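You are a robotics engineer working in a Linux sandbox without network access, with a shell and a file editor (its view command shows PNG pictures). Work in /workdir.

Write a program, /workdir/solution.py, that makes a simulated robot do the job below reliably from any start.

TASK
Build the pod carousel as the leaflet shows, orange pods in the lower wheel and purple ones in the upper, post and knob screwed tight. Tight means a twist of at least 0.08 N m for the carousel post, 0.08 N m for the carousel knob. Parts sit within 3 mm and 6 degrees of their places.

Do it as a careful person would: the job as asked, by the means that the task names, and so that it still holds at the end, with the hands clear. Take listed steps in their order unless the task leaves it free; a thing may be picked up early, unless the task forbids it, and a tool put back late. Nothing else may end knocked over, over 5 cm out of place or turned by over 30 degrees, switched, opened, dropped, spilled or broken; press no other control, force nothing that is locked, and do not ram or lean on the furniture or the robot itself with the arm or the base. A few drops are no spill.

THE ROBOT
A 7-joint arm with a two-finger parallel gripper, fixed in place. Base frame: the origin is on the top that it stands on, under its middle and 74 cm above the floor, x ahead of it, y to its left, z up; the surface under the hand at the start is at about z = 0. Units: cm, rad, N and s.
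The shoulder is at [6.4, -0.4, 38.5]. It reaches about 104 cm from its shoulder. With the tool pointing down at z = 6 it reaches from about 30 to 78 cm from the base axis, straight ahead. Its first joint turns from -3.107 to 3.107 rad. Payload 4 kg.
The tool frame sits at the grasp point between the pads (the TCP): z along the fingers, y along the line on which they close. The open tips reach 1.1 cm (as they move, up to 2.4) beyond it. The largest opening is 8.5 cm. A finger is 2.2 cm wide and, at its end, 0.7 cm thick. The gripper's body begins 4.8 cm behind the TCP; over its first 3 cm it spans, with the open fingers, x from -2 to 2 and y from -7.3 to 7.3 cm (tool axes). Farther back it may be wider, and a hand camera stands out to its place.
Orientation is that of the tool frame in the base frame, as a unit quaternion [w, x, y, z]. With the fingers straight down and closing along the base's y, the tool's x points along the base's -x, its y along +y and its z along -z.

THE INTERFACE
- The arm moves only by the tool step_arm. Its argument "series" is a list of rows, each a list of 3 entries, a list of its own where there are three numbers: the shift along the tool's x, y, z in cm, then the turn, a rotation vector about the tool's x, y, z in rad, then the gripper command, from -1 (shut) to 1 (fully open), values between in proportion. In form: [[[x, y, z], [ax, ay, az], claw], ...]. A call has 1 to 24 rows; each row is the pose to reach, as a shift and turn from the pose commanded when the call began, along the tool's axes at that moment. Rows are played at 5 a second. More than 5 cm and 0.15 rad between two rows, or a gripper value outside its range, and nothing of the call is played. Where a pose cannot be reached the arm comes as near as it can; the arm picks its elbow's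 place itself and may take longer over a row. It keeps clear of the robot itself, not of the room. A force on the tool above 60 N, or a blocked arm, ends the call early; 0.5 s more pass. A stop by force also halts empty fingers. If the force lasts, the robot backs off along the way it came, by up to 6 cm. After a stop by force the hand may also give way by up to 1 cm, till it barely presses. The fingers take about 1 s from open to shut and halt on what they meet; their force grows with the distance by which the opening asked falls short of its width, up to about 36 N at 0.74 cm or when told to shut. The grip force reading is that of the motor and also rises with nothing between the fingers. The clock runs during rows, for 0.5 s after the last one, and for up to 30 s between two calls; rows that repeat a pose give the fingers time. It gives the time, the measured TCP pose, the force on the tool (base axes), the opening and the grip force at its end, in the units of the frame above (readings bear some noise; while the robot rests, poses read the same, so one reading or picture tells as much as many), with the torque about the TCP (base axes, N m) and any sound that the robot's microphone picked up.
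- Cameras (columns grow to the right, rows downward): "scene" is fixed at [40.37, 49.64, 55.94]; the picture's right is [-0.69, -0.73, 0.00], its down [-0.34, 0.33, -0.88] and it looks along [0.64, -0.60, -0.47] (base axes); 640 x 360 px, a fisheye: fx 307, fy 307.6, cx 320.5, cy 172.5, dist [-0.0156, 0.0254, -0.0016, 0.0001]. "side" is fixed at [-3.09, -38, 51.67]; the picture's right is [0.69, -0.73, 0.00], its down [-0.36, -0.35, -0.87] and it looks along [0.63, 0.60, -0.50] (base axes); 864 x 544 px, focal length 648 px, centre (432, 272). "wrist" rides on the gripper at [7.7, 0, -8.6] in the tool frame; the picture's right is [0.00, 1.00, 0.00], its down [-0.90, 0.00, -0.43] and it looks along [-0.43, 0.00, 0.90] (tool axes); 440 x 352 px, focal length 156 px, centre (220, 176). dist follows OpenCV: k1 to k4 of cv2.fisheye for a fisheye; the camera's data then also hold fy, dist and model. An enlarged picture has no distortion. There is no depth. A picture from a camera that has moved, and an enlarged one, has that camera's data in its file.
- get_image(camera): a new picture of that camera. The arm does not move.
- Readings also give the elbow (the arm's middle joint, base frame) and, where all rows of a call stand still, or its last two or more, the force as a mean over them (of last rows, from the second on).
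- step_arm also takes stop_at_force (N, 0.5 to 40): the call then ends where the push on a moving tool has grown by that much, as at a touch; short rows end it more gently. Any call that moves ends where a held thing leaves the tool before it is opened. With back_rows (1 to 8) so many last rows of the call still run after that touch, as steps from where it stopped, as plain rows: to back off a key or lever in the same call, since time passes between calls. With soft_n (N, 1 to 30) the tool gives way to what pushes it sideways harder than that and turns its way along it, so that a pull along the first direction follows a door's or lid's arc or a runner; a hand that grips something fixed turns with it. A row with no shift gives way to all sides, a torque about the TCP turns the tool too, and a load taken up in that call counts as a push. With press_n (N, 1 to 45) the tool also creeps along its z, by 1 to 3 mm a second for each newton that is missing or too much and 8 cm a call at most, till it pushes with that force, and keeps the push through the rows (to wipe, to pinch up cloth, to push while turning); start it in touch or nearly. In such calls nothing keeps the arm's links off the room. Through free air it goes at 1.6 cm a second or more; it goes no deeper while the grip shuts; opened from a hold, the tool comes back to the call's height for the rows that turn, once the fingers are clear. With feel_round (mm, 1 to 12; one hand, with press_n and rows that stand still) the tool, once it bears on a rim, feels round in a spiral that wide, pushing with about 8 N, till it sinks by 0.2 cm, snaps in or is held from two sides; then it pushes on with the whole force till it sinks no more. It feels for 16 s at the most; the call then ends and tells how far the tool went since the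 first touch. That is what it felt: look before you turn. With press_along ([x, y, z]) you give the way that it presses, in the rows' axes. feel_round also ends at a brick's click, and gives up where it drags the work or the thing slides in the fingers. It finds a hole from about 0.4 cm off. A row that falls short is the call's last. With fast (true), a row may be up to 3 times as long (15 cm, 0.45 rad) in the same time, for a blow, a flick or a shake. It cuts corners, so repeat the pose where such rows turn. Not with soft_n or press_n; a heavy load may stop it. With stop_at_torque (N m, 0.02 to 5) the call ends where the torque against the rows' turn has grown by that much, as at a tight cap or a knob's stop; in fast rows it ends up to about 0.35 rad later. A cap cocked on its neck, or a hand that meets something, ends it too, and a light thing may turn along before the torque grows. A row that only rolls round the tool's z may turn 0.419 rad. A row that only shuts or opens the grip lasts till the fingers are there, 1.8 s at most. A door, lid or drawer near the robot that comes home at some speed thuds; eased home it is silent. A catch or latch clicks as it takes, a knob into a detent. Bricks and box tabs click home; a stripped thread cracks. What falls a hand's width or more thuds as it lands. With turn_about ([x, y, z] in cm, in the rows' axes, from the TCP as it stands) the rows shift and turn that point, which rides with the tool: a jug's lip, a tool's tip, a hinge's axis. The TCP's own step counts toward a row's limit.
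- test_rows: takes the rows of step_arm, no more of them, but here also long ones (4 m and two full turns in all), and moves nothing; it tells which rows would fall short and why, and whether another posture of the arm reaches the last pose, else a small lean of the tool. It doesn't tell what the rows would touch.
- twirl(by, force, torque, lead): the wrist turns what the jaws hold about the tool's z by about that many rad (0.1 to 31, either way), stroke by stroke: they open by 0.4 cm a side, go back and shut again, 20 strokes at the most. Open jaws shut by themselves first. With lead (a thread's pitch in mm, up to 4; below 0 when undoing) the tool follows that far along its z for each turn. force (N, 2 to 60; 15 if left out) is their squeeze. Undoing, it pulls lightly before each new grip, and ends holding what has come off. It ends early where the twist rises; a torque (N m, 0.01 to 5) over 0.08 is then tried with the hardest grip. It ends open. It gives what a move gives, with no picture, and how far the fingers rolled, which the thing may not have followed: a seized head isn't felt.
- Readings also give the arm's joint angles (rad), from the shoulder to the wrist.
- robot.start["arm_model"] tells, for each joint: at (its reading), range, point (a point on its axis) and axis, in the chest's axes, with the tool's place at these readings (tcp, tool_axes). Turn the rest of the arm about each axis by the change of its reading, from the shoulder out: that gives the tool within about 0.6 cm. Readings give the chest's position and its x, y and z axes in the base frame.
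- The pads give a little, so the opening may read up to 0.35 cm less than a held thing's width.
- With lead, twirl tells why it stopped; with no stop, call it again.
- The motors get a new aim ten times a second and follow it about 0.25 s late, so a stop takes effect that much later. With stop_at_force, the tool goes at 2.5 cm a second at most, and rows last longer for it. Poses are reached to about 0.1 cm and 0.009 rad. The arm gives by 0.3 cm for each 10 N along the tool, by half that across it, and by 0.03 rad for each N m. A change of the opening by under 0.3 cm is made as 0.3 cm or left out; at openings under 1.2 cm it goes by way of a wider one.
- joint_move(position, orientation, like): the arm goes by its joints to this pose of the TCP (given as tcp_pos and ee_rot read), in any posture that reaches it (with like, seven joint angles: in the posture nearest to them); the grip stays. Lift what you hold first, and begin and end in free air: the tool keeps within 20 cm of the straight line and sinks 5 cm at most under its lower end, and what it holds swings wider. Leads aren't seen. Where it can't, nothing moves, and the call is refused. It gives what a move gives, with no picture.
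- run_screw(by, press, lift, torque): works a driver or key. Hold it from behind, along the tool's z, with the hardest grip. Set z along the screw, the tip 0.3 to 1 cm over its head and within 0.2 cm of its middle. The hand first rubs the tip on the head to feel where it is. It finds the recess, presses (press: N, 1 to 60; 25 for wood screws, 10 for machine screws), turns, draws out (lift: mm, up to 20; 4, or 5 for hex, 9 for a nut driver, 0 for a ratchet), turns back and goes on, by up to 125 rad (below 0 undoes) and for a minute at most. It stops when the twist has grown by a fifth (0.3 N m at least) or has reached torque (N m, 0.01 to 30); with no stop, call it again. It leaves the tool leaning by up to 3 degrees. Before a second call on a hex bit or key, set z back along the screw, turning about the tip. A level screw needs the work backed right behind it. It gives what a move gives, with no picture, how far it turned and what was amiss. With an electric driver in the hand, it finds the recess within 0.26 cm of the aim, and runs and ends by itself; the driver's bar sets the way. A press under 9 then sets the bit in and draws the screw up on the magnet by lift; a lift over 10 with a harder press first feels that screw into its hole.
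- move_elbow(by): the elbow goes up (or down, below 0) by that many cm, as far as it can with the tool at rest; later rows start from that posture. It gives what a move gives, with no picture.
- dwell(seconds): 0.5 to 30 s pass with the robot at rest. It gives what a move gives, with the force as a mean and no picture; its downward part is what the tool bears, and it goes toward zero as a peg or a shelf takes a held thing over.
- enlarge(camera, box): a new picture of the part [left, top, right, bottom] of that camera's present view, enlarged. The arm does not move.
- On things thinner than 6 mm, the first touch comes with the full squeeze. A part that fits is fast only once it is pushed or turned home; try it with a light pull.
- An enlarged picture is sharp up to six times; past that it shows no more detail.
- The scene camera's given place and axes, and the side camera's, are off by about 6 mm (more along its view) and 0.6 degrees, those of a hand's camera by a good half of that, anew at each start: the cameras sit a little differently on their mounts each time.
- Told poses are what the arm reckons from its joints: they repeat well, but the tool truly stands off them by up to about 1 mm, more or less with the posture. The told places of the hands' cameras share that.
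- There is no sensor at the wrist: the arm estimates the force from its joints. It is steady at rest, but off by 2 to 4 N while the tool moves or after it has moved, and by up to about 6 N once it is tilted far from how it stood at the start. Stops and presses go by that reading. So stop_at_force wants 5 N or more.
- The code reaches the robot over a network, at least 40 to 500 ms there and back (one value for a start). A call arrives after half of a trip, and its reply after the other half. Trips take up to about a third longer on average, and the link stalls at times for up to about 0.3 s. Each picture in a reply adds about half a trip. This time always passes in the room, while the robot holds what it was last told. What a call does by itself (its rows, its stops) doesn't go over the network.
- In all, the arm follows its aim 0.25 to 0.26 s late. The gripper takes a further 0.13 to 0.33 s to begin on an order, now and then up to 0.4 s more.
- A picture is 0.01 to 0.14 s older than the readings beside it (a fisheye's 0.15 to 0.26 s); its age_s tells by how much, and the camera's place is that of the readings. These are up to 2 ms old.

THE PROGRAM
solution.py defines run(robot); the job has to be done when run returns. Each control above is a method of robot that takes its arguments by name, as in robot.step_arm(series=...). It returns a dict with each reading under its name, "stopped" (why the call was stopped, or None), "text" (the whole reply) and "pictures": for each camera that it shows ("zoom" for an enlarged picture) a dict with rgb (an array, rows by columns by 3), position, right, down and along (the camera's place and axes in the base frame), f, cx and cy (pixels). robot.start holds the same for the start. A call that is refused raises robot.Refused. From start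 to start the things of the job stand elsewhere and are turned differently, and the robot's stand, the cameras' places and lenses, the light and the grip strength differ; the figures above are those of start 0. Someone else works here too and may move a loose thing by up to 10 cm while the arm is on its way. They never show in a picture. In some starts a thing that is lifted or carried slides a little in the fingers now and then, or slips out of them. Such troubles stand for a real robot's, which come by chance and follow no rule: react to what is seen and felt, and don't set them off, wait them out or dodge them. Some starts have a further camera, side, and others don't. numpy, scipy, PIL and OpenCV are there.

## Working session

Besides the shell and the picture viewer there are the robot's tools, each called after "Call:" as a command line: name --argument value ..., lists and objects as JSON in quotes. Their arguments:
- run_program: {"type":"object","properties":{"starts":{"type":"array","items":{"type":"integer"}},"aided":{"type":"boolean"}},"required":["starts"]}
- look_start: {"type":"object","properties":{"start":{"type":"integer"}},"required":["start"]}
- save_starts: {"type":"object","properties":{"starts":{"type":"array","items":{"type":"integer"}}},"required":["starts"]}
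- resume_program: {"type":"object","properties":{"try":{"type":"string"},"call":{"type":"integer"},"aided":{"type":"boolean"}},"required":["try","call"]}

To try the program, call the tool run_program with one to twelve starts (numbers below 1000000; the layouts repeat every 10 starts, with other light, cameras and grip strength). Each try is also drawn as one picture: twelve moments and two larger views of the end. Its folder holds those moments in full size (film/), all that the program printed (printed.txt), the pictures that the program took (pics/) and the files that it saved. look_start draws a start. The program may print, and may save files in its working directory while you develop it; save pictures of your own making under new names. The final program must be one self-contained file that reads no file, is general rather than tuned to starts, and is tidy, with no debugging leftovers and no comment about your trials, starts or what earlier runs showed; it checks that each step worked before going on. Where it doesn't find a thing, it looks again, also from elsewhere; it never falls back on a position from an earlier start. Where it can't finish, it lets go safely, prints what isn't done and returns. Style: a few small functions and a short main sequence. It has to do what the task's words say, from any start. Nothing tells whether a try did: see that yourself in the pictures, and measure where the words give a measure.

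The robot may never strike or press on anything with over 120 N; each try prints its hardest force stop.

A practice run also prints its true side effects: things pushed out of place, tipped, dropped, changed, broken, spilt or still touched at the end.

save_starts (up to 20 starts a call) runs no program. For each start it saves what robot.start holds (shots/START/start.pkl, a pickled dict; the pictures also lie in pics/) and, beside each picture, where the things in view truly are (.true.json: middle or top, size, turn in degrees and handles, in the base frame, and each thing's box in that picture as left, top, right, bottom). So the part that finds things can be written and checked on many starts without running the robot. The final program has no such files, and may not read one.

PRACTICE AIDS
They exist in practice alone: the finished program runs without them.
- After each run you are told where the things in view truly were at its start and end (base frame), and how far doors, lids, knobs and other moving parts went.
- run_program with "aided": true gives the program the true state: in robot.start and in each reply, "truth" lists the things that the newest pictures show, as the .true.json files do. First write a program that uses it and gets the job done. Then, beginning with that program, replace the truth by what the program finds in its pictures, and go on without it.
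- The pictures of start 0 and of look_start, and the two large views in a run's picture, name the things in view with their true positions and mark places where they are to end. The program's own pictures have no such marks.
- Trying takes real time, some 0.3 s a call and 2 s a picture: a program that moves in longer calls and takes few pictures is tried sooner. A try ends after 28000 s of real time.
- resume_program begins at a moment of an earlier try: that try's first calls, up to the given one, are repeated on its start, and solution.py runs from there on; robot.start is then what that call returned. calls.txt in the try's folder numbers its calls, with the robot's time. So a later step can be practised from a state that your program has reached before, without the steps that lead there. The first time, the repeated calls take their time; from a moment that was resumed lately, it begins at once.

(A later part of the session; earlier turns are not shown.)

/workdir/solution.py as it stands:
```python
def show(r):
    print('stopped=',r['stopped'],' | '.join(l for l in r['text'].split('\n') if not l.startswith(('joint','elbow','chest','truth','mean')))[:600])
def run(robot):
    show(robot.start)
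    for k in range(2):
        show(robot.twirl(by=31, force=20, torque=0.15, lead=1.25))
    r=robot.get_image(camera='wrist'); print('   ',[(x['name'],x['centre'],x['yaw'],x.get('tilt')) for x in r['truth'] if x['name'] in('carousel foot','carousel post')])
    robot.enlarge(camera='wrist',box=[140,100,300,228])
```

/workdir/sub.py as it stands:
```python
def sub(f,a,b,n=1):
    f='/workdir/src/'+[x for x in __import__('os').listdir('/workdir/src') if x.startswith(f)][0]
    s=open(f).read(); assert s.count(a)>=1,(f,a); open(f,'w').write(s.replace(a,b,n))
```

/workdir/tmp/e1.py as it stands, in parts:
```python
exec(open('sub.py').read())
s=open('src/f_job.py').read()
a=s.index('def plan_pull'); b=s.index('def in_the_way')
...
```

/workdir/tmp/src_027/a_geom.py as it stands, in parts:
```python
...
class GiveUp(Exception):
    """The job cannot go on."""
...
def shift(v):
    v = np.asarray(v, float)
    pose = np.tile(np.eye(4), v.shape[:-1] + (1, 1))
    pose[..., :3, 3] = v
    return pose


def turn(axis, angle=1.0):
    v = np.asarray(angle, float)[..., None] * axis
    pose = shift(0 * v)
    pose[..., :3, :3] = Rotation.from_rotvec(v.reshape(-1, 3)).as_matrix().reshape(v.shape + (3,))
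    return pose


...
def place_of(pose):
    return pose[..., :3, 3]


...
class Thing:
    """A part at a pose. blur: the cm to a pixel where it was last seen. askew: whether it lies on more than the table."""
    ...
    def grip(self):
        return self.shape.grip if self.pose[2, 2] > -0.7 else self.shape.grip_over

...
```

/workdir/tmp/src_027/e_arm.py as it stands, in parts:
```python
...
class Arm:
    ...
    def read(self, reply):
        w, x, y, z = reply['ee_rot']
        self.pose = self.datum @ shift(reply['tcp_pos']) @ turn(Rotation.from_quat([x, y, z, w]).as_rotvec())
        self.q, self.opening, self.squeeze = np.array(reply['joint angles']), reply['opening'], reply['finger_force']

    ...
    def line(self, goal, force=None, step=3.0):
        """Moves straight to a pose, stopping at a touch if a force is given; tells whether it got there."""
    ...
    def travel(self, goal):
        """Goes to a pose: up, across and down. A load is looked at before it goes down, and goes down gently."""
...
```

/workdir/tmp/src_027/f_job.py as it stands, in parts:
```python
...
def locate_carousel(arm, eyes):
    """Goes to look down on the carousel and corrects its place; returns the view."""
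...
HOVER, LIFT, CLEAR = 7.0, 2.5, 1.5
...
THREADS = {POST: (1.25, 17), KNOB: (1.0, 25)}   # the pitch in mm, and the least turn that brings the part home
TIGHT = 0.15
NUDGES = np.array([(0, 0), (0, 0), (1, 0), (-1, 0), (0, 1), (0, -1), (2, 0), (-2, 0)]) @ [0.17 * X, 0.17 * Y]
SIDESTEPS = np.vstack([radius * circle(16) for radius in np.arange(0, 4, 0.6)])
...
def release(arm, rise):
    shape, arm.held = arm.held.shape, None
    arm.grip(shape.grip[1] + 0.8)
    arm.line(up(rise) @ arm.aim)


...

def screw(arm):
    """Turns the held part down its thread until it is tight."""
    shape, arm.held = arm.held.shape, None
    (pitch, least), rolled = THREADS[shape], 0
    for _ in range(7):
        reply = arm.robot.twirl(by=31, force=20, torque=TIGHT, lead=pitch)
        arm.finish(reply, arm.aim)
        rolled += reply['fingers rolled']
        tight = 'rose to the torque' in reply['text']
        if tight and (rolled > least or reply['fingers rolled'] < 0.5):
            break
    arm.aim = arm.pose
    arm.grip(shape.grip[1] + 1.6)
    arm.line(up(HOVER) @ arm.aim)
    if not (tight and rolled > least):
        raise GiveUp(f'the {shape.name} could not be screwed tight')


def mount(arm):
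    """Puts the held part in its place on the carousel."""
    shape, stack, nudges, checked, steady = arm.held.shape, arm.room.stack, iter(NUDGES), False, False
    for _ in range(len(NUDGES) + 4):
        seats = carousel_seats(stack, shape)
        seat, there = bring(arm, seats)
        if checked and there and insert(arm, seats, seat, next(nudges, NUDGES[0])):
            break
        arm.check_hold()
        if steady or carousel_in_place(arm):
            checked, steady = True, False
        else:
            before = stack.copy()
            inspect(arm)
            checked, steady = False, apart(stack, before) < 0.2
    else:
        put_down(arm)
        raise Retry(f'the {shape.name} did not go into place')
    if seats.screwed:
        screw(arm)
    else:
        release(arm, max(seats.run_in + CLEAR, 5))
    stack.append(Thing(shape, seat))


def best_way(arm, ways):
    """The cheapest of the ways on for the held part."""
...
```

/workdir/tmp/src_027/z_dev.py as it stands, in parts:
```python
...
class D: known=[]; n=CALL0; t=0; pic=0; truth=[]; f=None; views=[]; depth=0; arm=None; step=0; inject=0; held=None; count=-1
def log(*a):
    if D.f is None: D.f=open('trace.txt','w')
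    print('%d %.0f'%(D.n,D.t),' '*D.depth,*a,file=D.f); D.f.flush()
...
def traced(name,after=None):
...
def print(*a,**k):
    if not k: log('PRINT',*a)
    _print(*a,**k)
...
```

Call:
resume_program --try "028_start213" --call 89 --aided true

```text
start 213: the program ran to its end; ended at 322 s after 4 calls; force stops 0; side effects: none; picture: runs/030_start213/film.png
truly, at the start (base frame, cm): carousel foot middle [52.0, 20.8, 1.4], turned -132.0 degrees; brass bearing middle [49.7, 49.3, 0.6], turned -158.0 degrees; spacer sleeve middle [33.5, -10.2, 2.2], turned -44.0 degrees; pod wheel middle [67.2, 18.4, 1.2], turned -90.0 degrees; hazelnut coffee pod middle [90.3, 27.7, 2.2], turned 166.0 degrees; hazelnut coffee pod middle [80.9, 35.0, 2.2], turned -22.0 degrees; hazelnut coffee pod middle [38.6, 29.1, 2.2], turned 80.0 degrees; hazelnut coffee pod middle [72.9, 37.3, 2.2], turned 139.0 degrees; pod wheel middle [44.5, -1.1, 1.2], turned 39.0 degrees; espresso coffee pod middle [29.7, 24.6, 2.2], turned -115.0 degrees; espresso coffee pod middle [24.8, 15.0, 2.2], turned -45.0 degrees; espresso coffee pod middle [25.3, 2.4, 2.2], turned -27.0 degrees; espresso coffee pod middle [35.6, -17.7, 2.2], turned 88.0 degrees; carousel post middle [38.7, 13.2, 1.1], turned -21.0 degrees; carousel knob middle [61.1, 43.8, 1.5], turned -29.0 degrees; carousel leaflet middle [73.4, -4.3, 13.3], turned -135.0 degrees
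truly, at the end (base frame, cm): carousel foot middle [51.6, 19.3, 1.4], turned -160.0 degrees; brass bearing middle [49.7, 49.3, 0.6], turned -158.0 degrees; spacer sleeve middle [33.5, -10.2, 2.2], turned -44.0 degrees; pod wheel middle [67.2, 18.4, 1.2], turned -90.0 degrees; hazelnut coffee pod middle [90.3, 27.7, 2.2], turned 166.0 degrees; hazelnut coffee pod middle [80.9, 35.0, 2.2], turned -22.0 degrees; hazelnut coffee pod middle [38.6, 29.1, 2.2], turned 80.0 degrees; hazelnut coffee pod middle [72.9, 37.3, 2.2], turned 139.0 degrees; pod wheel middle [44.5, -1.1, 1.2], turned 39.0 degrees; espresso coffee pod middle [29.7, 24.6, 2.2], turned -115.0 degrees; espresso coffee pod middle [24.8, 15.0, 2.2], turned -45.0 degrees; espresso coffee pod middle [25.3, 2.4, 2.2], turned -27.0 degrees; espresso coffee pod middle [35.6, -17.7, 2.2], turned 88.0 degrees; carousel post middle [51.6, 19.3, 8.4], turned -103.0 degrees; carousel knob middle [61.1, 43.8, 1.5], turned -29.0 degrees; carousel leaflet middle [73.4, -4.3, 13.3], turned -135.0 degrees
stopped= the grip shut on nothing time: 317.8 | tcp_pos: [52.17, 21.18, 12.25] | ee_rot: [0.006, -0.591, 0.806, 0.005] | contact_force: [0.0, 0.4, 1.9] | torque: [-0.12, 0.11, 0.13] | opening: 0.0 | finger_force: 24.1 | fingers rolled: 9.425 | strokes: 4 | stopped: the grip shut on nothing
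stopped= the jaws are shut, and hold nothing time: 319.9 | tcp_pos: [52.17, 21.18, 12.25] | ee_rot: [0.006, -0.591, 0.806, 0.005] | contact_force: [0.0, 0.4, 1.9] | torque: [-0.13, 0.1, 0.13] | opening: 0.0 | finger_force: 24.4 | fingers rolled: 0.0 | strokes: 0 | stopped: the jaws are shut, and hold nothing
stopped= the jaws are shut, and hold nothing time: 322.0 | tcp_pos: [52.17, 21.18, 12.25] | ee_rot: [0.006, -0.591, 0.806, 0.005] | contact_force: [0.1, 0.4, 1.8] | torque: [-0.13, 0.11, 0.12] | opening: 0.0 | finger_force: 24.1 | fingers rolled: 0.0 | strokes: 0 | stopped: the jaws are shut, and hold nothing
    [('carousel foot', [51.6, 19.3, 1.4], -160.0, 0), ('carousel post', [51.6, 19.3, 8.4], -103.0, 0)]
```

Call:
resume_program --try "028_start210" --call 112 --aided true

```text
start 210: the program ran to its end; ended at 532 s after 4 calls; force stops 0; side effects: none; picture: runs/031_start210/film.png
truly, at the start (base frame, cm): carousel foot middle [52.9, 17.2, 1.4], turned -134.0 degrees; brass bearing middle [62.6, 43.4, 0.6], turned 23.0 degrees; spacer sleeve middle [55.5, -16.4, 2.2], turned 103.0 degrees; pod wheel middle [74.3, 18.4, 1.2], turned -90.0 degrees; hazelnut coffee pod middle [86.8, 36.0, 2.2], turned 4.0 degrees; hazelnut coffee pod middle [74.7, 50.1, 2.2], turned 119.0 degrees; hazelnut coffee pod middle [67.1, 37.2, 2.2], turned -85.0 degrees; hazelnut coffee pod middle [50.5, 35.8, 2.2], turned 111.0 degrees; pod wheel middle [58.0, 2.1, 1.2], turned -90.0 degrees; espresso coffee pod middle [35.3, 1.3, 2.2], turned -113.0 degrees; espresso coffee pod middle [48.5, -12.1, 2.2], turned -151.0 degrees; espresso coffee pod middle [25.0, 25.5, 2.2], turned -85.0 degrees; espresso coffee pod middle [30.3, -9.3, 2.2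], turned 129.0 degrees; carousel post middle [35.7, 19.5, 1.1], turned -82.0 degrees; carousel knob middle [61.6, 27.5, 1.5], turned -74.0 degrees
truly, at the end (base frame, cm): carousel foot middle [54.8, 15.6, 1.4], turned 136.0 degrees; brass bearing middle [62.6, 43.4, 0.6], turned 23.0 degrees; spacer sleeve middle [55.5, -16.4, 2.2], turned 103.0 degrees; pod wheel middle [74.3, 18.4, 1.2], turned -90.0 degrees; hazelnut coffee pod middle [86.8, 36.0, 2.2], turned 4.0 degrees; hazelnut coffee pod middle [74.7, 50.1, 2.2], turned 119.0 degrees; hazelnut coffee pod middle [67.1, 37.2, 2.2], turned -85.0 degrees; hazelnut coffee pod middle [50.5, 35.8, 2.2], turned 111.0 degrees; pod wheel middle [58.0, 2.1, 1.2], turned -90.0 degrees; espresso coffee pod middle [35.3, 1.3, 2.2], turned -113.0 degrees; espresso coffee pod middle [48.5, -12.1, 2.2], turned -151.0 degrees; espresso coffee pod middle [25.0, 25.5, 2.2], turned -85.0 degrees; espresso coffee pod middle [30.3, -9.3, 2.2], turned 129.0 degrees; carousel post middle [54.8, 15.6, 8.4], turned 61.0 degrees; carousel knob middle [61.6, 27.5, 1.5], turned -74.0 degrees; carousel leaflet middle [79.6, -3.2, 13.3], turned -135.0 degrees
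stopped= the grip shut on nothing time: 527.4 | tcp_pos: [53.91, 17.16, 12.3] | ee_rot: [-0.001, 0.877, -0.481, -0.004] | contact_force: [-0.6, -2.8, 0.2] | torque: [0.4, -0.08, 0.11] | opening: 0.0 | finger_force: 17.0 | fingers rolled: 2.915 | strokes: 4 | stopped: the grip shut on nothing
stopped= the jaws are shut, and hold nothing time: 529.5 | tcp_pos: [53.91, 17.16, 12.3] | ee_rot: [-0.001, 0.877, -0.481, -0.004] | contact_force: [-0.7, -2.8, 0.2] | torque: [0.4, -0.09, 0.11] | opening: 0.0 | finger_force: 16.9 | fingers rolled: 0.0 | strokes: 0 | stopped: the jaws are shut, and hold nothing
stopped= the jaws are shut, and hold nothing time: 531.5 | tcp_pos: [53.92, 17.16, 12.3] | ee_rot: [-0.001, 0.877, -0.481, -0.004] | contact_force: [-0.8, -2.8, 0.3] | torque: [0.4, -0.1, 0.11] | opening: 0.0 | finger_force: 17.3 | fingers rolled: 0.0 | strokes: 0 | stopped: the jaws are shut, and hold nothing
    [('carousel foot', [54.8, 15.6, 1.4], 136.0, 0), ('carousel post', [54.8, 15.6, 8.4], 61.0, 0)]
```

```bash
cd /workdir && cat > tmp/p1.py <<'E'
import numpy as np
def tr(r): return ' '.join('%s %s y%.0f t%s'%(x['name'][9:],x['centre'][:2],x['yaw'],x.get('tilt')) for x in r.get('truth',[]) if x['name'] in('carousel foot','carousel post','carousel knob'))
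def show(tag,r):
    print(tag,'t%.0f'%r['time'],r['tcp_pos'],'F',r['contact_force'],'T',r['torque'],'o',r['opening'],'g',r['finger_force'],'j7 %.2f'%r['joint angles'][6],r.get('fingers rolled',''),r.get('strokes',''),(r['stopped'] or '')[:70],'|',tr(r))
def still(robot,claw,n=3,**k): return robot.step_arm(series=[[[0,0,0],[0,0,0],claw]]*n,**k)
def roll(robot,a,claw,n=1,hold=3,**k): return robot.step_arm(series=[[[0,0,0],[0,0,a*min(i+1,n)/n],claw] for i in range(n+hold)],**k)
E
cat tmp/p1.py > solution.py; cat >> solution.py <<'E'
def run(robot):
    show('start',robot.start)
    r=robot.twirl(by=31, force=20, torque=0.04, lead=1.25); show('twirl',r)
    robot.get_image(camera='wrist')
    if r['joint angles'][6]<-1: show('back',roll(robot,-2.0,-0.45,6))
    show('open',still(robot,-0.45))
    show('shut',still(robot,-1))
    show('shut',still(robot,-1))
    for k in range(14): show('roll',roll(robot,0.06,-1))
    show('open',still(robot,-0.45))
    show('open',still(robot,-0.45))
E
```

```text
(no output)
```

Call:
resume_program --try "028_start213" --call 88 --aided true

```text
start 213: the program ran to its end; ended at 324 s after 22 calls; force stops 0; side effects: none; picture: runs/032_start213/film.png
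truly, at the start (base frame, cm): carousel foot middle [52.0, 20.8, 1.4], turned -132.0 degrees; brass bearing middle [49.7, 49.3, 0.6], turned -158.0 degrees; spacer sleeve middle [33.5, -10.2, 2.2], turned -44.0 degrees; pod wheel middle [67.2, 18.4, 1.2], turned -90.0 degrees; hazelnut coffee pod middle [90.3, 27.7, 2.2], turned 166.0 degrees; hazelnut coffee pod middle [80.9, 35.0, 2.2], turned -22.0 degrees; hazelnut coffee pod middle [38.6, 29.1, 2.2], turned 80.0 degrees; hazelnut coffee pod middle [72.9, 37.3, 2.2], turned 139.0 degrees; pod wheel middle [44.5, -1.1, 1.2], turned 39.0 degrees; espresso coffee pod middle [29.7, 24.6, 2.2], turned -115.0 degrees; espresso coffee pod middle [24.8, 15.0, 2.2], turned -45.0 degrees; espresso coffee pod middle [25.3, 2.4, 2.2], turned -27.0 degrees; espresso coffee pod middle [35.6, -17.7, 2.2], turned 88.0 degrees; carousel post middle [38.7, 13.2, 1.1], turned -21.0 degrees; carousel knob middle [61.1, 43.8, 1.5], turned -29.0 degrees; carousel leaflet middle [73.4, -4.3, 13.3], turned -135.0 degrees
truly, at the end (base frame, cm): carousel foot middle [52.2, 20.7, 1.4], turned -135.0 degrees; brass bearing middle [49.7, 49.3, 0.6], turned -158.0 degrees; spacer sleeve middle [33.5, -10.2, 2.2], turned -44.0 degrees; pod wheel middle [67.2, 18.4, 1.2], turned -90.0 degrees; hazelnut coffee pod middle [90.3, 27.7, 2.2], turned 166.0 degrees; hazelnut coffee pod middle [80.9, 35.0, 2.2], turned -22.0 degrees; hazelnut coffee pod middle [38.6, 29.1, 2.2], turned 80.0 degrees; hazelnut coffee pod middle [72.9, 37.3, 2.2], turned 139.0 degrees; pod wheel middle [44.5, -1.1, 1.2], turned 39.0 degrees; espresso coffee pod middle [29.7, 24.6, 2.2], turned -115.0 degrees; espresso coffee pod middle [24.8, 15.0, 2.2],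 turned -45.0 degrees; espresso coffee pod middle [25.3, 2.4, 2.2], turned -27.0 degrees; espresso coffee pod middle [35.6, -17.7, 2.2], turned 88.0 degrees; carousel post middle [52.2, 20.7, 8.4], turned -77.0 degrees; carousel knob middle [61.1, 43.8, 1.5], turned -29.0 degrees; carousel leaflet middle [73.4, -4.3, 13.3], turned -135.0 degrees
6] F [-0.6, 0.1, 1.6] T [-0.04, 0.02, 0.17] o 1.36 g 30.0 j7 -0.72    | foot [52.0, 20.8] y-132 t0 post [52.0, 20.8] y-67 t0 knob [61.1, 43.8] y-29 t78
roll t307 [51.97, 20.92, 12.25] F [-1.2, 0.5, 1.7] T [-0.05, 0.0, 0.13] o 1.39 g 29.4 j7 -0.76    | foot [52.0, 20.8] y-132 t0 post [52.0, 20.8] y-69 t0 knob [61.1, 43.8] y-29 t78
roll t308 [51.97, 20.92, 12.25] F [-0.8, 0.2, 1.9] T [-0.01, 0.0, 0.19] o 1.39 g 29.9 j7 -0.81    | foot [52.0, 20.8] y-132 t0 post [52.0, 20.8] y-72 t0 knob [61.1, 43.8] y-29 t78
roll t310 [51.95, 20.93, 12.25] F [-0.3, 0.1, 1.9] T [-0.01, 0.05, 0.23] o 1.39 g 30.0 j7 -0.85    | foot [52.0, 20.8] y-132 t0 post [52.0, 20.8] y-74 t0 knob [61.1, 43.8] y-29 t78
roll t311 [51.92, 20.95, 12.25] F [-0.7, 1.2, 1.3] T [-0.14, 0.02, 0.23] o 1.39 g 29.6 j7 -0.90    | foot [52.0, 20.8] y-132 t0 post [52.0, 20.8] y-74 t0 knob [61.1, 43.8] y-29 t78
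roll t313 [51.91, 20.96, 12.25] F [-2.0, 1.5, 1.3] T [0.03, -0.02, 0.23] o 1.39 g 30.1 j7 -0.94    | foot [52.0, 20.8] y-132 t0 post [52.0, 20.8] y-74 t0 knob [61.1, 43.8] y-29 t78
roll t314 [51.94, 20.95, 12.25] F [-1.6, 2.4, 0.9] T [-0.12, -0.02, 0.11] o 1.39 g 29.8 j7 -0.99    | foot [52.0, 20.8] y-132 t0 post [52.0, 20.8] y-75 t0 knob [61.1, 43.8] y-29 t78
roll t315 [51.93, 20.97, 12.24] F [-2.2, 2.2, 0.7] T [0.01, -0.09, 0.1] o 1.39 g 30.3 j7 -1.03    | foot [52.0, 20.8] y-132 t0 post [52.0, 20.8] y-75 t0 knob [61.1, 43.8] y-29 t78
roll t317 [51.99, 20.96, 12.23] F [-1.8, 2.0, 0.4] T [-0.02, 0.12, 0.18] o 1.36 g 30.0 j7 -1.07    | foot [52.1, 20.8] y-133 t0 post [52.1, 20.8] y-76 t0 knob [61.1, 43.8] y-29 t78
roll t318 [52.03, 20.96, 12.23] F [-0.1, 0.0, 0.4] T [0.01, -0.06, 0.23] o 1.36 g 29.9 j7 -1.12    | foot [52.2, 20.7] y-134 t0 post [52.2, 20.7] y-77 t0 knob [61.1, 43.8] y-29 t78
roll t319 [52.01, 21.0, 12.23] F [-1.5, -0.1, 0.5] T [0.02, -0.18, 0.1] o 1.39 g 29.9 j7 -1.17    | foot [52.2, 20.7] y-134 t0 post [52.2, 20.7] y-77 t0 knob [61.1, 43.8] y-29 t78
roll t321 [51.99, 20.99, 12.23] F [0.2, 0.8, 0.4] T [0.16, -0.15, 0.17] o 1.39 g 29.7 j7 -1.21    | foot [52.2, 20.7] y-135 t0 post [52.2, 20.7] y-77 t0 knob [61.1, 43.8] y-29 t78
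open t322 [51.96, 20.95, 12.21] F [-1.3, -0.8, 0.1] T [0.13, -0.12, 0.15] o 2.28 g 0.1 j7 -1.21    | foot [52.2, 20.7] y-135 t0 post [52.2, 20.7] y-77 t0 knob [61.1, 43.8] y-29 t78
open t324 [51.96, 20.95, 12.2] F [-1.3, -0.8, 0.0] T [0.12, -0.12, 0.14] o 2.28 g 0.2 j7 -1.21    | foot [52.2, 20.7] y-135 t0 post [52.2, 20.7] y-77 t0 knob [61.1, 43.8] y-29 t78
```

```bash
cd /workdir; cut -c1-200 runs/032_start213/printed.txt; cat runs/029_start213/printed.txt | head -3 | cut -c1-600; grep -h twirl runs/026_start155/trace.txt runs/026_start158/trace.txt runs/020_start106/trace.txt runs/020_start108/trace.txt | cut -c1-330
```

```text
start t253 [51.96, 20.96, 12.32] F [0.1, 0.1, 0.6] T [-0.07, 0.04, 0.19] o 2.21 g 0.0 j7 -2.32 17.977 6  | foot [52.0, 20.8] y-132 t0 post [52.0, 20.8] y-23 t0 knob [61.1, 43.8] y-29 t78
twirl t295 [51.96, 20.91, 12.22] F [-0.3, 0.5, -1.3] T [-0.06, 0.0, 0.16] o 2.21 g 0.2 j7 -1.96 6.144 4 the twist at the wrist rose to the torque asked for | foot [52.0, 20.8] y-132 t0 post [52.0, 20.
back t298 [52.01, 20.94, 12.26] F [-0.4, -0.5, 0.9] T [0.06, -0.04, 0.1] o 2.21 g 0.0 j7 -0.59    | foot [52.0, 20.8] y-132 t0 post [52.0, 20.8] y-59 t0 knob [61.1, 43.8] y-29 t78
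open t299 [52.01, 20.94, 12.26] F [-0.4, -0.4, 0.8] T [0.05, -0.03, 0.1] o 2.21 g 0.0 j7 -0.59    | foot [52.0, 20.8] y-132 t0 post [52.0, 20.8] y-59 t0 knob [61.1, 43.8] y-29 t78
shut t301 [52.0, 20.92, 12.26] F [-0.7, -1.3, 1.2] T [0.07, -0.03, 0.08] o 1.36 g 29.8 j7 -0.59    | foot [52.0, 20.8] y-132 t0 post [52.0, 20.8] y-59 t0 knob [61.1, 43.8] y-29 t78
shut t302 [52.0, 20.92, 12.26] F [-0.8, -1.5, 1.2] T [0.07, -0.03, 0.08] o 1.36 g 29.9 j7 -0.59    | foot [52.0, 20.8] y-132 t0 post [52.0, 20.8] y-59 t0 knob [61.1, 43.8] y-29 t78
roll t303 [52.0, 20.92, 12.26] F [-0.7, -0.6, 1.1] T [0.05, -0.08, 0.19] o 1.36 g 30.0 j7 -0.63    | foot [52.0, 20.8] y-132 t0 post [52.0, 20.8] y-62 t0 knob [61.1, 43.8] y-29 t78
roll t304 [52.0, 20.92, 12.26] F [-0.4, -0.9, 1.3] T [0.04, -0.02, 0.2] o 1.36 g 30.2 j7 -0.68    | foot [52.0, 20.8] y-132 t0 post [52.0, 20.8] y-65 t0 knob [61.1, 43.8] y-29 t78
roll t306 [51.99, 20.92, 12.26] F [-0.6, 0.1, 1.6] T [-0.04, 0.02, 0.17] o 1.36 g 30.0 j7 -0.72    | foot [52.0, 20.8] y-132 t0 post [52.0, 20.8] y-67 t0 knob [61.1, 43.8] y-29 t78
roll t307 [51.97, 20.92, 12.25] F [-1.2, 0.5, 1.7] T [-0.05, 0.0, 0.13] o 1.39 g 29.4 j7 -0.76    | foot [52.0, 20.8] y-132 t0 post [52.0, 20.8] y-69 t0 knob [61.1, 43.8] y-29 t78
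roll t308 [51.97, 20.92, 12.25] F [-0.8, 0.2, 1.9] T [-0.01, 0.0, 0.19] o 1.39 g 29.9 j7 -0.81    | foot [52.0, 20.8] y-132 t0 post [52.0, 20.8] y-72 t0 knob [61.1, 43.8] y-29 t78
roll t310 [51.95, 20.93, 12.25] F [-0.3, 0.1, 1.9] T [-0.01, 0.05, 0.23] o 1.39 g 30.0 j7 -0.85    | foot [52.0, 20.8] y-132 t0 post [52.0, 20.8] y-74 t0 knob [61.1, 43.8] y-29 t78
roll t311 [51.92, 20.95, 12.25] F [-0.7, 1.2, 1.3] T [-0.14, 0.02, 0.23] o 1.39 g 29.6 j7 -0.90    | foot [52.0, 20.8] y-132 t0 post [52.0, 20.8] y-74 t0 knob [61.1, 43.8] y-29 t78
roll t313 [51.91, 20.96, 12.25] F [-2.0, 1.5, 1.3] T [0.03, -0.02, 0.23] o 1.39 g 30.1 j7 -0.94    | foot [52.0, 20.8] y-132 t0 post [52.0, 20.8] y-74 t0 knob [61.1, 43.8] y-29 t78
roll t314 [51.94, 20.95, 12.25] F [-1.6, 2.4, 0.9] T [-0.12, -0.02, 0.11] o 1.39 g 29.8 j7 -0.99    | foot [52.0, 20.8] y-132 t0 post [52.0, 20.8] y-75 t0 knob [61.1, 43.8] y-29 t78
roll t315 [51.93, 20.97, 12.24] F [-2.2, 2.2, 0.7] T [0.01, -0.09, 0.1] o 1.39 g 30.3 j7 -1.03    | foot [52.0, 20.8] y-132 t0 post [52.0, 20.8] y-75 t0 knob [61.1, 43.8] y-29 t78
roll t317 [51.99, 20.96, 12.23] F [-1.8, 2.0, 0.4] T [-0.02, 0.12, 0.18] o 1.36 g 30.0 j7 -1.07    | foot [52.1, 20.8] y-133 t0 post [52.1, 20.8] y-76 t0 knob [61.1, 43.8] y-29 t78
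roll t318 [52.03, 20.96, 12.23] F [-0.1, 0.0, 0.4] T [0.01, -0.06, 0.23] o 1.36 g 29.9 j7 -1.12    | foot [52.2, 20.7] y-134 t0 post [52.2, 20.7] y-77 t0 knob [61.1, 43.8] y-29 t78
roll t319 [52.01, 21.0, 12.23] F [-1.5, -0.1, 0.5] T [0.02, -0.18, 0.1] o 1.39 g 29.9 j7 -1.17    | foot [52.2, 20.7] y-134 t0 post [52.2, 20.7] y-77 t0 knob [61.1, 43.8] y-29 t78
roll t321 [51.99, 20.99, 12.23] F [0.2, 0.8, 0.4] T [0.16, -0.15, 0.17] o 1.39 g 29.7 j7 -1.21    | foot [52.2, 20.7] y-135 t0 post [52.2, 20.7] y-77 t0 knob [61.1, 43.8] y-29 t78
open t322 [51.96, 20.95, 12.21] F [-1.3, -0.8, 0.1] T [0.13, -0.12, 0.15] o 2.28 g 0.1 j7 -1.21    | foot [52.2, 20.7] y-135 t0 post [52.2, 20.7] y-77 t0 knob [61.1, 43.8] y-29 t78
open t324 [51.96, 20.95, 12.2] F [-1.3, -0.8, 0.0] T [0.12, -0.12, 0.14] o 2.28 g 0.2 j7 -1.21    | foot [52.2, 20.7] y-135 t0 post [52.2, 20.7] y-77 t0 knob [61.1, 43.8] y-29 t78
time: 187.9 | tcp_pos: [51.92, 20.99, 12.7] | ee_rot: [0.001, 0.131, 0.991, 0.0] | contact_force: [0.9, -1.1, 0.5] | torque: [0.01, 0.15, 0.14] | opening: 1.36 | finger_force: 29.9 | joint angles: [0.415, 0.803, -0.017, 1.641, 0.021, 0.698, 2.435] | elbow: [33.91, 11.69, 67.7] | joints allow a turn about the tool's z of: [6.283, -1.396] | chest position: [-0.0, -0.01, 38.48] | chest axes: [[1.0, 0.0, 0.0], [0.0, 1.0, 0
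0 stopped= None time: 252.5 | tcp_pos: [51.99, 20.94, 12.28] | ee_rot: [0.004, -0.297, 0.955, 0.0] | contact_force: [-0.2, 0.0, 0.6] | mean force: [-0.23, -0.05, 0.58] | torque: [-0.07, -0.1, 0.11] | opening: 2.21 | finger_force: 0.0 | fingers rolled: 17.977 | strokes: 6
    [('carousel foot', [52.0, 20.8, 1.4], -132.0, 0), ('carousel post', [52.0, 20.8, 8.5], -24.0, 0)]
107 283    . twirl by=31 force=20 torque=0.15 lead=1.25 p [ 16.24 -51.32  12.31] F [-1.1 -0.4 -1. ] o 2.2 g 0.1  rolled 17.977 torque: [0.13, -0.09, -0.04] strokes: 6
108 363    . twirl by=31 force=20 torque=0.15 lead=1.25 p [ 16.23 -51.05  12.19] F [-0.5 -0.1  0.1] o 2.2 g 0.1  rolled 11.502 torque: [0.12, 0.16, -0.06] strokes: 8
109 409    . twirl by=31 force=20 torque=0.15 lead=1.25 p [ 16.22 -51.    12.31] F [-1.4 -0.6 -1.5] o 2.2 g 0.0 the twist at the wrist rose to the torque asked for rolled 5.742 torque: [0.2, -0.11, 0.05] strokes: 5
110 296    . twirl by=31 force=20 torque=0.15 lead=1.25 p [48.22 18.16 12.28] F [ 1.3 -0.8 -0.9] o 2.21 g 0.1  rolled 17.977 torque: [-0.1, 0.29, 0.07] strokes: 6
111 362    . twirl by=31 force=20 torque=0.15 lead=1.25 p [48.19 18.22 12.07] F [1.2 0.1 0.1] o 2.21 g 0.1 the twist at the wrist rose to the torque asked for rolled 8.814 torque: [-0.11, 0.16, 0.0] strokes: 6
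92 248    . twirl by=31 force=20 torque=0.15 lead=1.25 p [50.29 16.35 12.33] F [ 1.2 -1.2 -0.5] o 2.2 g 0.1  rolled 14.486 torque: [0.28, 0.1, 0.03] strokes: 6
93 312    . twirl by=31 force=20 torque=0.15 lead=1.25 p [50.24 16.4  12.19] F [-0.4 -0.5 -0.7] o 2.2 g 0.1 it turns too hard, or the strokes slip, at about 0.14 N m rolled 10.437 torque: [0.15, -0.16, 0.09] strokes: 6
94 343    . twirl by=31 force=20 torque=0.15 lead=1.25 p [50.11 16.34 12.26] F [-0.7 -0.9 -0.1] o 2.2 g 0.0 it turns too hard, or the strokes slip, at about 0.14 N m rolled 2.496 torque: [0.2, -0.13, 0.23] strokes: 4
95 380    . twirl by=31 force=20 torque=0.15 lead=1.25 p [50.23 16.09 12.28] F [ 1.3 -0.8 -1.3] o 2.2 g 0.0 the twist at the wrist rose to the torque asked for rolled 2.478 torque: [0.12, 0.04, 0.1] strokes: 5
103 298    . twirl by=31 force=20 torque=0.15 lead=1.25 p [48.37 18.23 12.31] F [-0.4 -0.4 -0.2] o 2.2 g 0.1  rolled 16.93 torque: [-0.03, 0.09, -0.11] strokes: 6
104 348    . twirl by=31 force=20 torque=0.15 lead=1.25 p [48.36 18.28 12.17] F [-0.1 -2.2  0. ] o 2.2 g 0.1 it turns too hard, or the strokes slip, at about 0.13 N m rolled 7.592 torque: [0.25, 0.25, -0.14] strokes: 5
105 396    . twirl by=31 force=20 torque=0.15 lead=1.25 p [48.32 18.08 12.23] F [ 0.7 -1.9 -1.2] o 2.2 g 0.2 the twist at the wrist rose to the torque asked for rolled 5.131 torque: [0.36, 0.14, -0.06] strokes: 5
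464 1111    . twirl by=31 force=20 torque=0.15 lead=1.0 p [48.28 18.08 19.1 ] F [ 1.1 -1.3 -0.7] o 5.04 g 0.1  rolled 17.977 torque: [0.22, 0.32, -0.08] strokes: 6
465 1173    . twirl by=31 force=20 torque=0.15 lead=1.0 p [48.31 18.05 18.94] F [ 0.6 -1.  -1.6] o 5.04 g 0.0  rolled 13.09 torque: [0.09, 0.23, -0.05] strokes: 5
466 1225    . twirl by=31 force=20 torque=0.15 lead=1.0 p [48.33 18.05 18.8 ] F [ 1.4 -0.9 -0.6] o 5.04 g 0.0 the twist at the wrist rose to the torque asked for rolled 6.51 torque: [-0.07, 0.34, -0.04] strokes: 5
```

```bash
cd /workdir && export OMP_NUM_THREADS=1; python - <<'E'
exec(open('sub.py').read())
s=open('src/f_job.py').read()
a=s.index('def screw(arm):'); b=s.index('def mount(arm):')
s=s[:a]+'''def twirl(arm, shape, by, force, torque):
    """Turns a part down its thread; returns how far the fingers rolled, and whether the twist rose to the torque."""
    reply = arm.robot.twirl(by=by, force=force, torque=torque, lead=THREADS[shape][0])
    arm.read(reply)
    arm.aim, arm.claw = arm.pose, arm.opening / 4.25 - 1
    return reply['fingers rolled'], 'rose to the torque' in reply['text']


def tighten(arm, shape):
    """Gives a snug part one firm stroke, a short one so that the loose foot stays; tells whether it is tight then."""
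    if arm.q[6] < 0:
        arm.line(arm.aim @ turn(Z, -STROKE))
    arm.grip(0)
    arm.line(arm.aim @ turn(Z, STROKE))
    arm.grip(shape.grip[1] + 0.8)
    return twirl(arm, shape, STROKE, 40, TIGHT)[1]


def leave(arm, shape):
    arm.grip(shape.grip[1] + 1.6)
    arm.line(up(HOVER) @ arm.aim)


def return_to(arm, tool):
    """Looks where the carousel stands now and brings the open fingers back round its top, turned as this tool is."""
    locate_carousel(arm, [])
    tool = shift((arm.room.stack[0].middle - place_of(tool)) * [1, 1, 0]) @ tool
    arm.travel(up(HOVER) @ tool)
    arm.line(tool, 7)


def screw(arm):
    """Runs the carousel's last part down its thread until it is snug, and tightens it."""
    shape, first, rolled = arm.room.stack[-1].shape, arm.aim, 0
    for _ in range(12):
        angle, snug = twirl(arm, shape, 31, 20, SNUG)
        rolled += angle
        if snug and rolled > THREADS[shape][1] and tighten(arm, shape):
            return leave(arm, shape)
        if arm.opening < 0.5:
            leave(arm, shape)
            with suppress(Retry):
                return_to(arm, up(-0.016 * THREADS[shape][0] * min(rolled, THREADS[shape][1])) @ first)
    leave(arm, shape)
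    arm.room.stack.pop()
    raise GiveUp(f'the {shape.name} could not be screwed tight')


'''+s[b:]
open('src/f_job.py','w').write(s)
sub('f','''    if seats.screwed:
        screw(arm)
    else:
        release(arm, max(seats.run_in + CLEAR, 5))
    stack.append(Thing(shape, seat))
''','''    if seats.screwed:
        arm.held = None
        stack.append(Thing(shape, seat))
        screw(arm)
    else:
        release(arm, max(seats.run_in + CLEAR, 5))
        stack.append(Thing(shape, seat))
''')
sub('f','''TIGHT = 0.15
''','''SNUG, TIGHT, STROKE = 0.05, 0.08, 0.45   # two twists in N m, and a turn that leads from the first well past the second
''')
E
grep -n "lead=1.0\|lead=1.25" runs/023_start125/trace.txt | cut -c1-200; grep -B6 -m1 "lead=1.0" runs/023_start125/trace.txt | cut -c1-200;  grep -B6 -m1 "lead=1.25" runs/023_start125/trace.txt | cut -c1-200
```

```text
157:107 336    . twirl by=31 force=20 torque=0.15 lead=1.25 p [ 16.21 -51.36  12.34] F [-1.8 -0.1  0. ] o 2.21 g 0.1  rolled 16.755 torque: [-0.02, -0.33, 0.09] strokes: 6
158:108 395    . twirl by=31 force=20 torque=0.15 lead=1.25 p [ 16.26 -51.3   12.17] F [-1.4 -1.2  0.8] o 2.21 g 0.1 the twist at the wrist rose to the torque asked for rolled 8.308 torque: [0.14, -0.
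1041:493 1187    . twirl by=31 force=20 torque=0.15 lead=1.0 p [ 16.22 -51.32  19.3 ] F [-0.2 -0.5 -0.7] o 4.86 g 0.0  rolled 13.439 torque: [0.16, 0.01, 0.15] strokes: 5
1042:494 1250    . twirl by=31 force=20 torque=0.15 lead=1.0 p [ 16.18 -51.32  19.12] F [-1.4  1.5 -0.7] o 4.86 g 0.1  rolled 12.566 torque: [-0.2, -0.19, -0.01] strokes: 5
1043:495 1319    . twirl by=31 force=20 torque=0.15 lead=1.0 p [ 16.28 -51.31  19.  ] F [-1.4 -1.2  0.3] o 4.93 g 0.0 the twist at the wrist rose to the torque asked for rolled 11.449 torque: [0.08, -
490 1121    lower [ 16.2  -51.4   13.95] yaw135 lean180 0.10 7
491 1123     . step_ stop_at_force=7 p [ 16.24 -51.43  19.63] F [-0.3 -0.2  1.7] o 3.33 g 33.9 
492 1124     . step_ stop_at_force=6 p [ 16.23 -51.35  19.43] F [ 0.4 -0.5  0.6] o 3.33 g 34.3 stopped in row 3: the force on the tool changed by as much as was asked; the commanded pose now lies on t
492 1124    = lower 0.55 
492 1124   = insert True 
492 1124   screw
493 1187    . twirl by=31 force=20 torque=0.15 lead=1.0 p [ 16.22 -51.32  19.3 ] F [-0.2 -0.5 -0.7] o 4.86 g 0.0  rolled 13.439 torque: [0.16, 0.01, 0.15] strokes: 5
104 269    lower [ 16.25 -51.4    1.85] yaw-45 lean180 0.10 7
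105 270     . step_ stop_at_force=7 p [ 16.22 -51.39  12.92] F [-1.  -0.6  1.4] o 1.41 g 34.2 
106 272     . step_ stop_at_force=6 p [ 16.24 -51.36  12.64] F [-1.1  0.1  6.8] o 1.34 g 34.1 
106 272    = lower 0.46 
106 272   = insert True 
106 272   screw
107 336    . twirl by=31 force=20 torque=0.15 lead=1.25 p [ 16.21 -51.36  12.34] F [-1.8 -0.1  0. ] o 2.21 g 0.1  rolled 16.755 torque: [-0.02, -0.33, 0.09] strokes: 6
```

```bash
cd /workdir && export OMP_NUM_THREADS=1; python - <<'E'
exec(open('sub.py').read())
sub('f','''    arm.aim, arm.claw = arm.pose, arm.opening / 4.25 - 1
''','''    arm.aim = arm.pose
''')
sub('f','''    if arm.q[6] < 0:
        arm.line(arm.aim @ turn(Z, -STROKE))
''','''    if arm.q[6] < 0:
        arm.grip(shape.grip[1] + 0.8)
        arm.line(arm.aim @ turn(Z, -STROKE))
''')
sub('f','''return_to(arm, up(-0.016 * THREADS[shape][0] * min(rolled, THREADS[shape][1])) @ first)''','''return_to(arm, first)''')
sub('f','''shape, first, rolled = arm''','''shape, tool, rolled = arm''')
sub('f','''return_to(arm, first)''','''return_to(arm, tool)''')
E
cat > tmp/x80.py <<'E'

def yaws(tag):
    d={t['name'][9:]:t for t in D.truth if t['name'] in('carousel foot','carousel post','carousel knob')}
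    if len(d)==3 or 'foot' in d and 'post' in d: log('YAW',tag,'foot',d['foot']['centre'][:2],'%.0f'%d['foot']['yaw'],'post-foot %.0f'%((d['post']['yaw']-d['foot']['yaw'])%360),'knob-post %.0f'%((d['knob']['yaw']-d['post']['yaw'])%360) if 'knob' in d else '')
    else: log('YAW',tag,list(d))
_twirl,_leave,_tighten=twirl,leave,tighten
D.lost=set(); D.ok=False; D.mode=None
def twirl(arm,shape,by,force,torque):
    if D.mode is None: D.mode=int(D.rng.integers(4))
    yaws('before %s'%torque); r=_twirl(arm,shape,by,force,torque); yaws('after %s'%torque)
    if by>1 and shape not in D.lost and D.mode==(0 if shape is POST else 1):
        D.lost.add(shape); log('FORCED loss'); arm.grip(shape.grip[1]+1); arm.line(arm.aim@shift([-2.3 if shape is POST else -3.3,0,0]))
    return r
def tighten(arm,shape):
    r=_tighten(arm,shape); log('TIGHTEN',shape.name,r)
    if r:
        arm.robot.twirl(by=-0.7,force=40,torque=0.08,lead=-THREADS[shape][0]); yaws('after untwist')
        arm.read(arm.robot.twirl(by=0.5,force=40,torque=0.15,lead=THREADS[shape][0])); arm.aim=arm.pose; yaws('after reference')
    return r
traced('return_to')
E
python build.py dev extra tmp/x80.py; sed -n '/^def twirl/,/^def best_way/p' src/f_job.py
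```

```text
def twirl(arm, shape, by, force, torque):
    """Turns a part down its thread; returns how far the fingers rolled, and whether the twist rose to the torque."""
    reply = arm.robot.twirl(by=by, force=force, torque=torque, lead=THREADS[shape][0])
    arm.read(reply)
    arm.aim = arm.pose
    return reply['fingers rolled'], 'rose to the torque' in reply['text']


def tighten(arm, shape):
    """Gives a snug part one firm stroke, a short one so that the loose foot stays; tells whether it is tight then."""
    if arm.q[6] < 0:
        arm.grip(shape.grip[1] + 0.8)
        arm.line(arm.aim @ turn(Z, -STROKE))
    arm.grip(0)
    arm.line(arm.aim @ turn(Z, STROKE))
    arm.grip(shape.grip[1] + 0.8)
    return twirl(arm, shape, STROKE, 40, TIGHT)[1]


def leave(arm, shape):
    arm.grip(shape.grip[1] + 1.6)
    arm.line(up(HOVER) @ arm.aim)


def return_to(arm, tool):
    """Looks where the carousel stands now and brings the open fingers back round its top, turned as this tool is."""
    locate_carousel(arm, [])
    tool = shift((arm.room.stack[0].middle - place_of(tool)) * [1, 1, 0]) @ tool
    arm.travel(up(HOVER) @ tool)
    arm.line(tool, 7)


def screw(arm):
    """Runs the carousel's last part down its thread until it is snug, and tightens it."""
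    shape, tool, rolled = arm.room.stack[-1].shape, arm.aim, 0
    for _ in range(12):
        angle, snug = twirl(arm, shape, 31, 20, SNUG)
        rolled += angle
        if snug and rolled > THREADS[shape][1] and tighten(arm, shape):
            return leave(arm, shape)
        if arm.opening < 0.5:
            leave(arm, shape)
            with suppress(Retry):
                return_to(arm, tool)
    leave(arm, shape)
    arm.room.stack.pop()
    raise GiveUp(f'the {shape.name} could not be screwed tight')


def mount(arm):
    """Puts the held part in its place on the carousel."""
    shape, stack, nudges, checked, steady = arm.held.shape, arm.room.stack, iter(NUDGES), False, False
    for _ in range(len(NUDGES) + 4):
        seats = carousel_seats(stack, shape)
        seat, there = bring(arm, seats)
        if checked and there and insert(arm, seats, seat, next(nudges, NUDGES[0])):
            break
        arm.check_hold()
        if steady or carousel_in_place(arm):
            checked, steady = True, False
        else:
            before = stack.copy()
            inspect(arm)
            checked, steady = False, apart(stack, before) < 0.2
    else:
        put_down(arm)
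        raise Retry(f'the {shape.name} did not go into place')
    if seats.screwed:
        arm.held = None
        stack.append(Thing(shape, seat))
        screw(arm)
    else:
        release(arm, max(seats.run_in + CLEAR, 5))
        stack.append(Thing(shape, seat))


def best_way(arm, ways):
```

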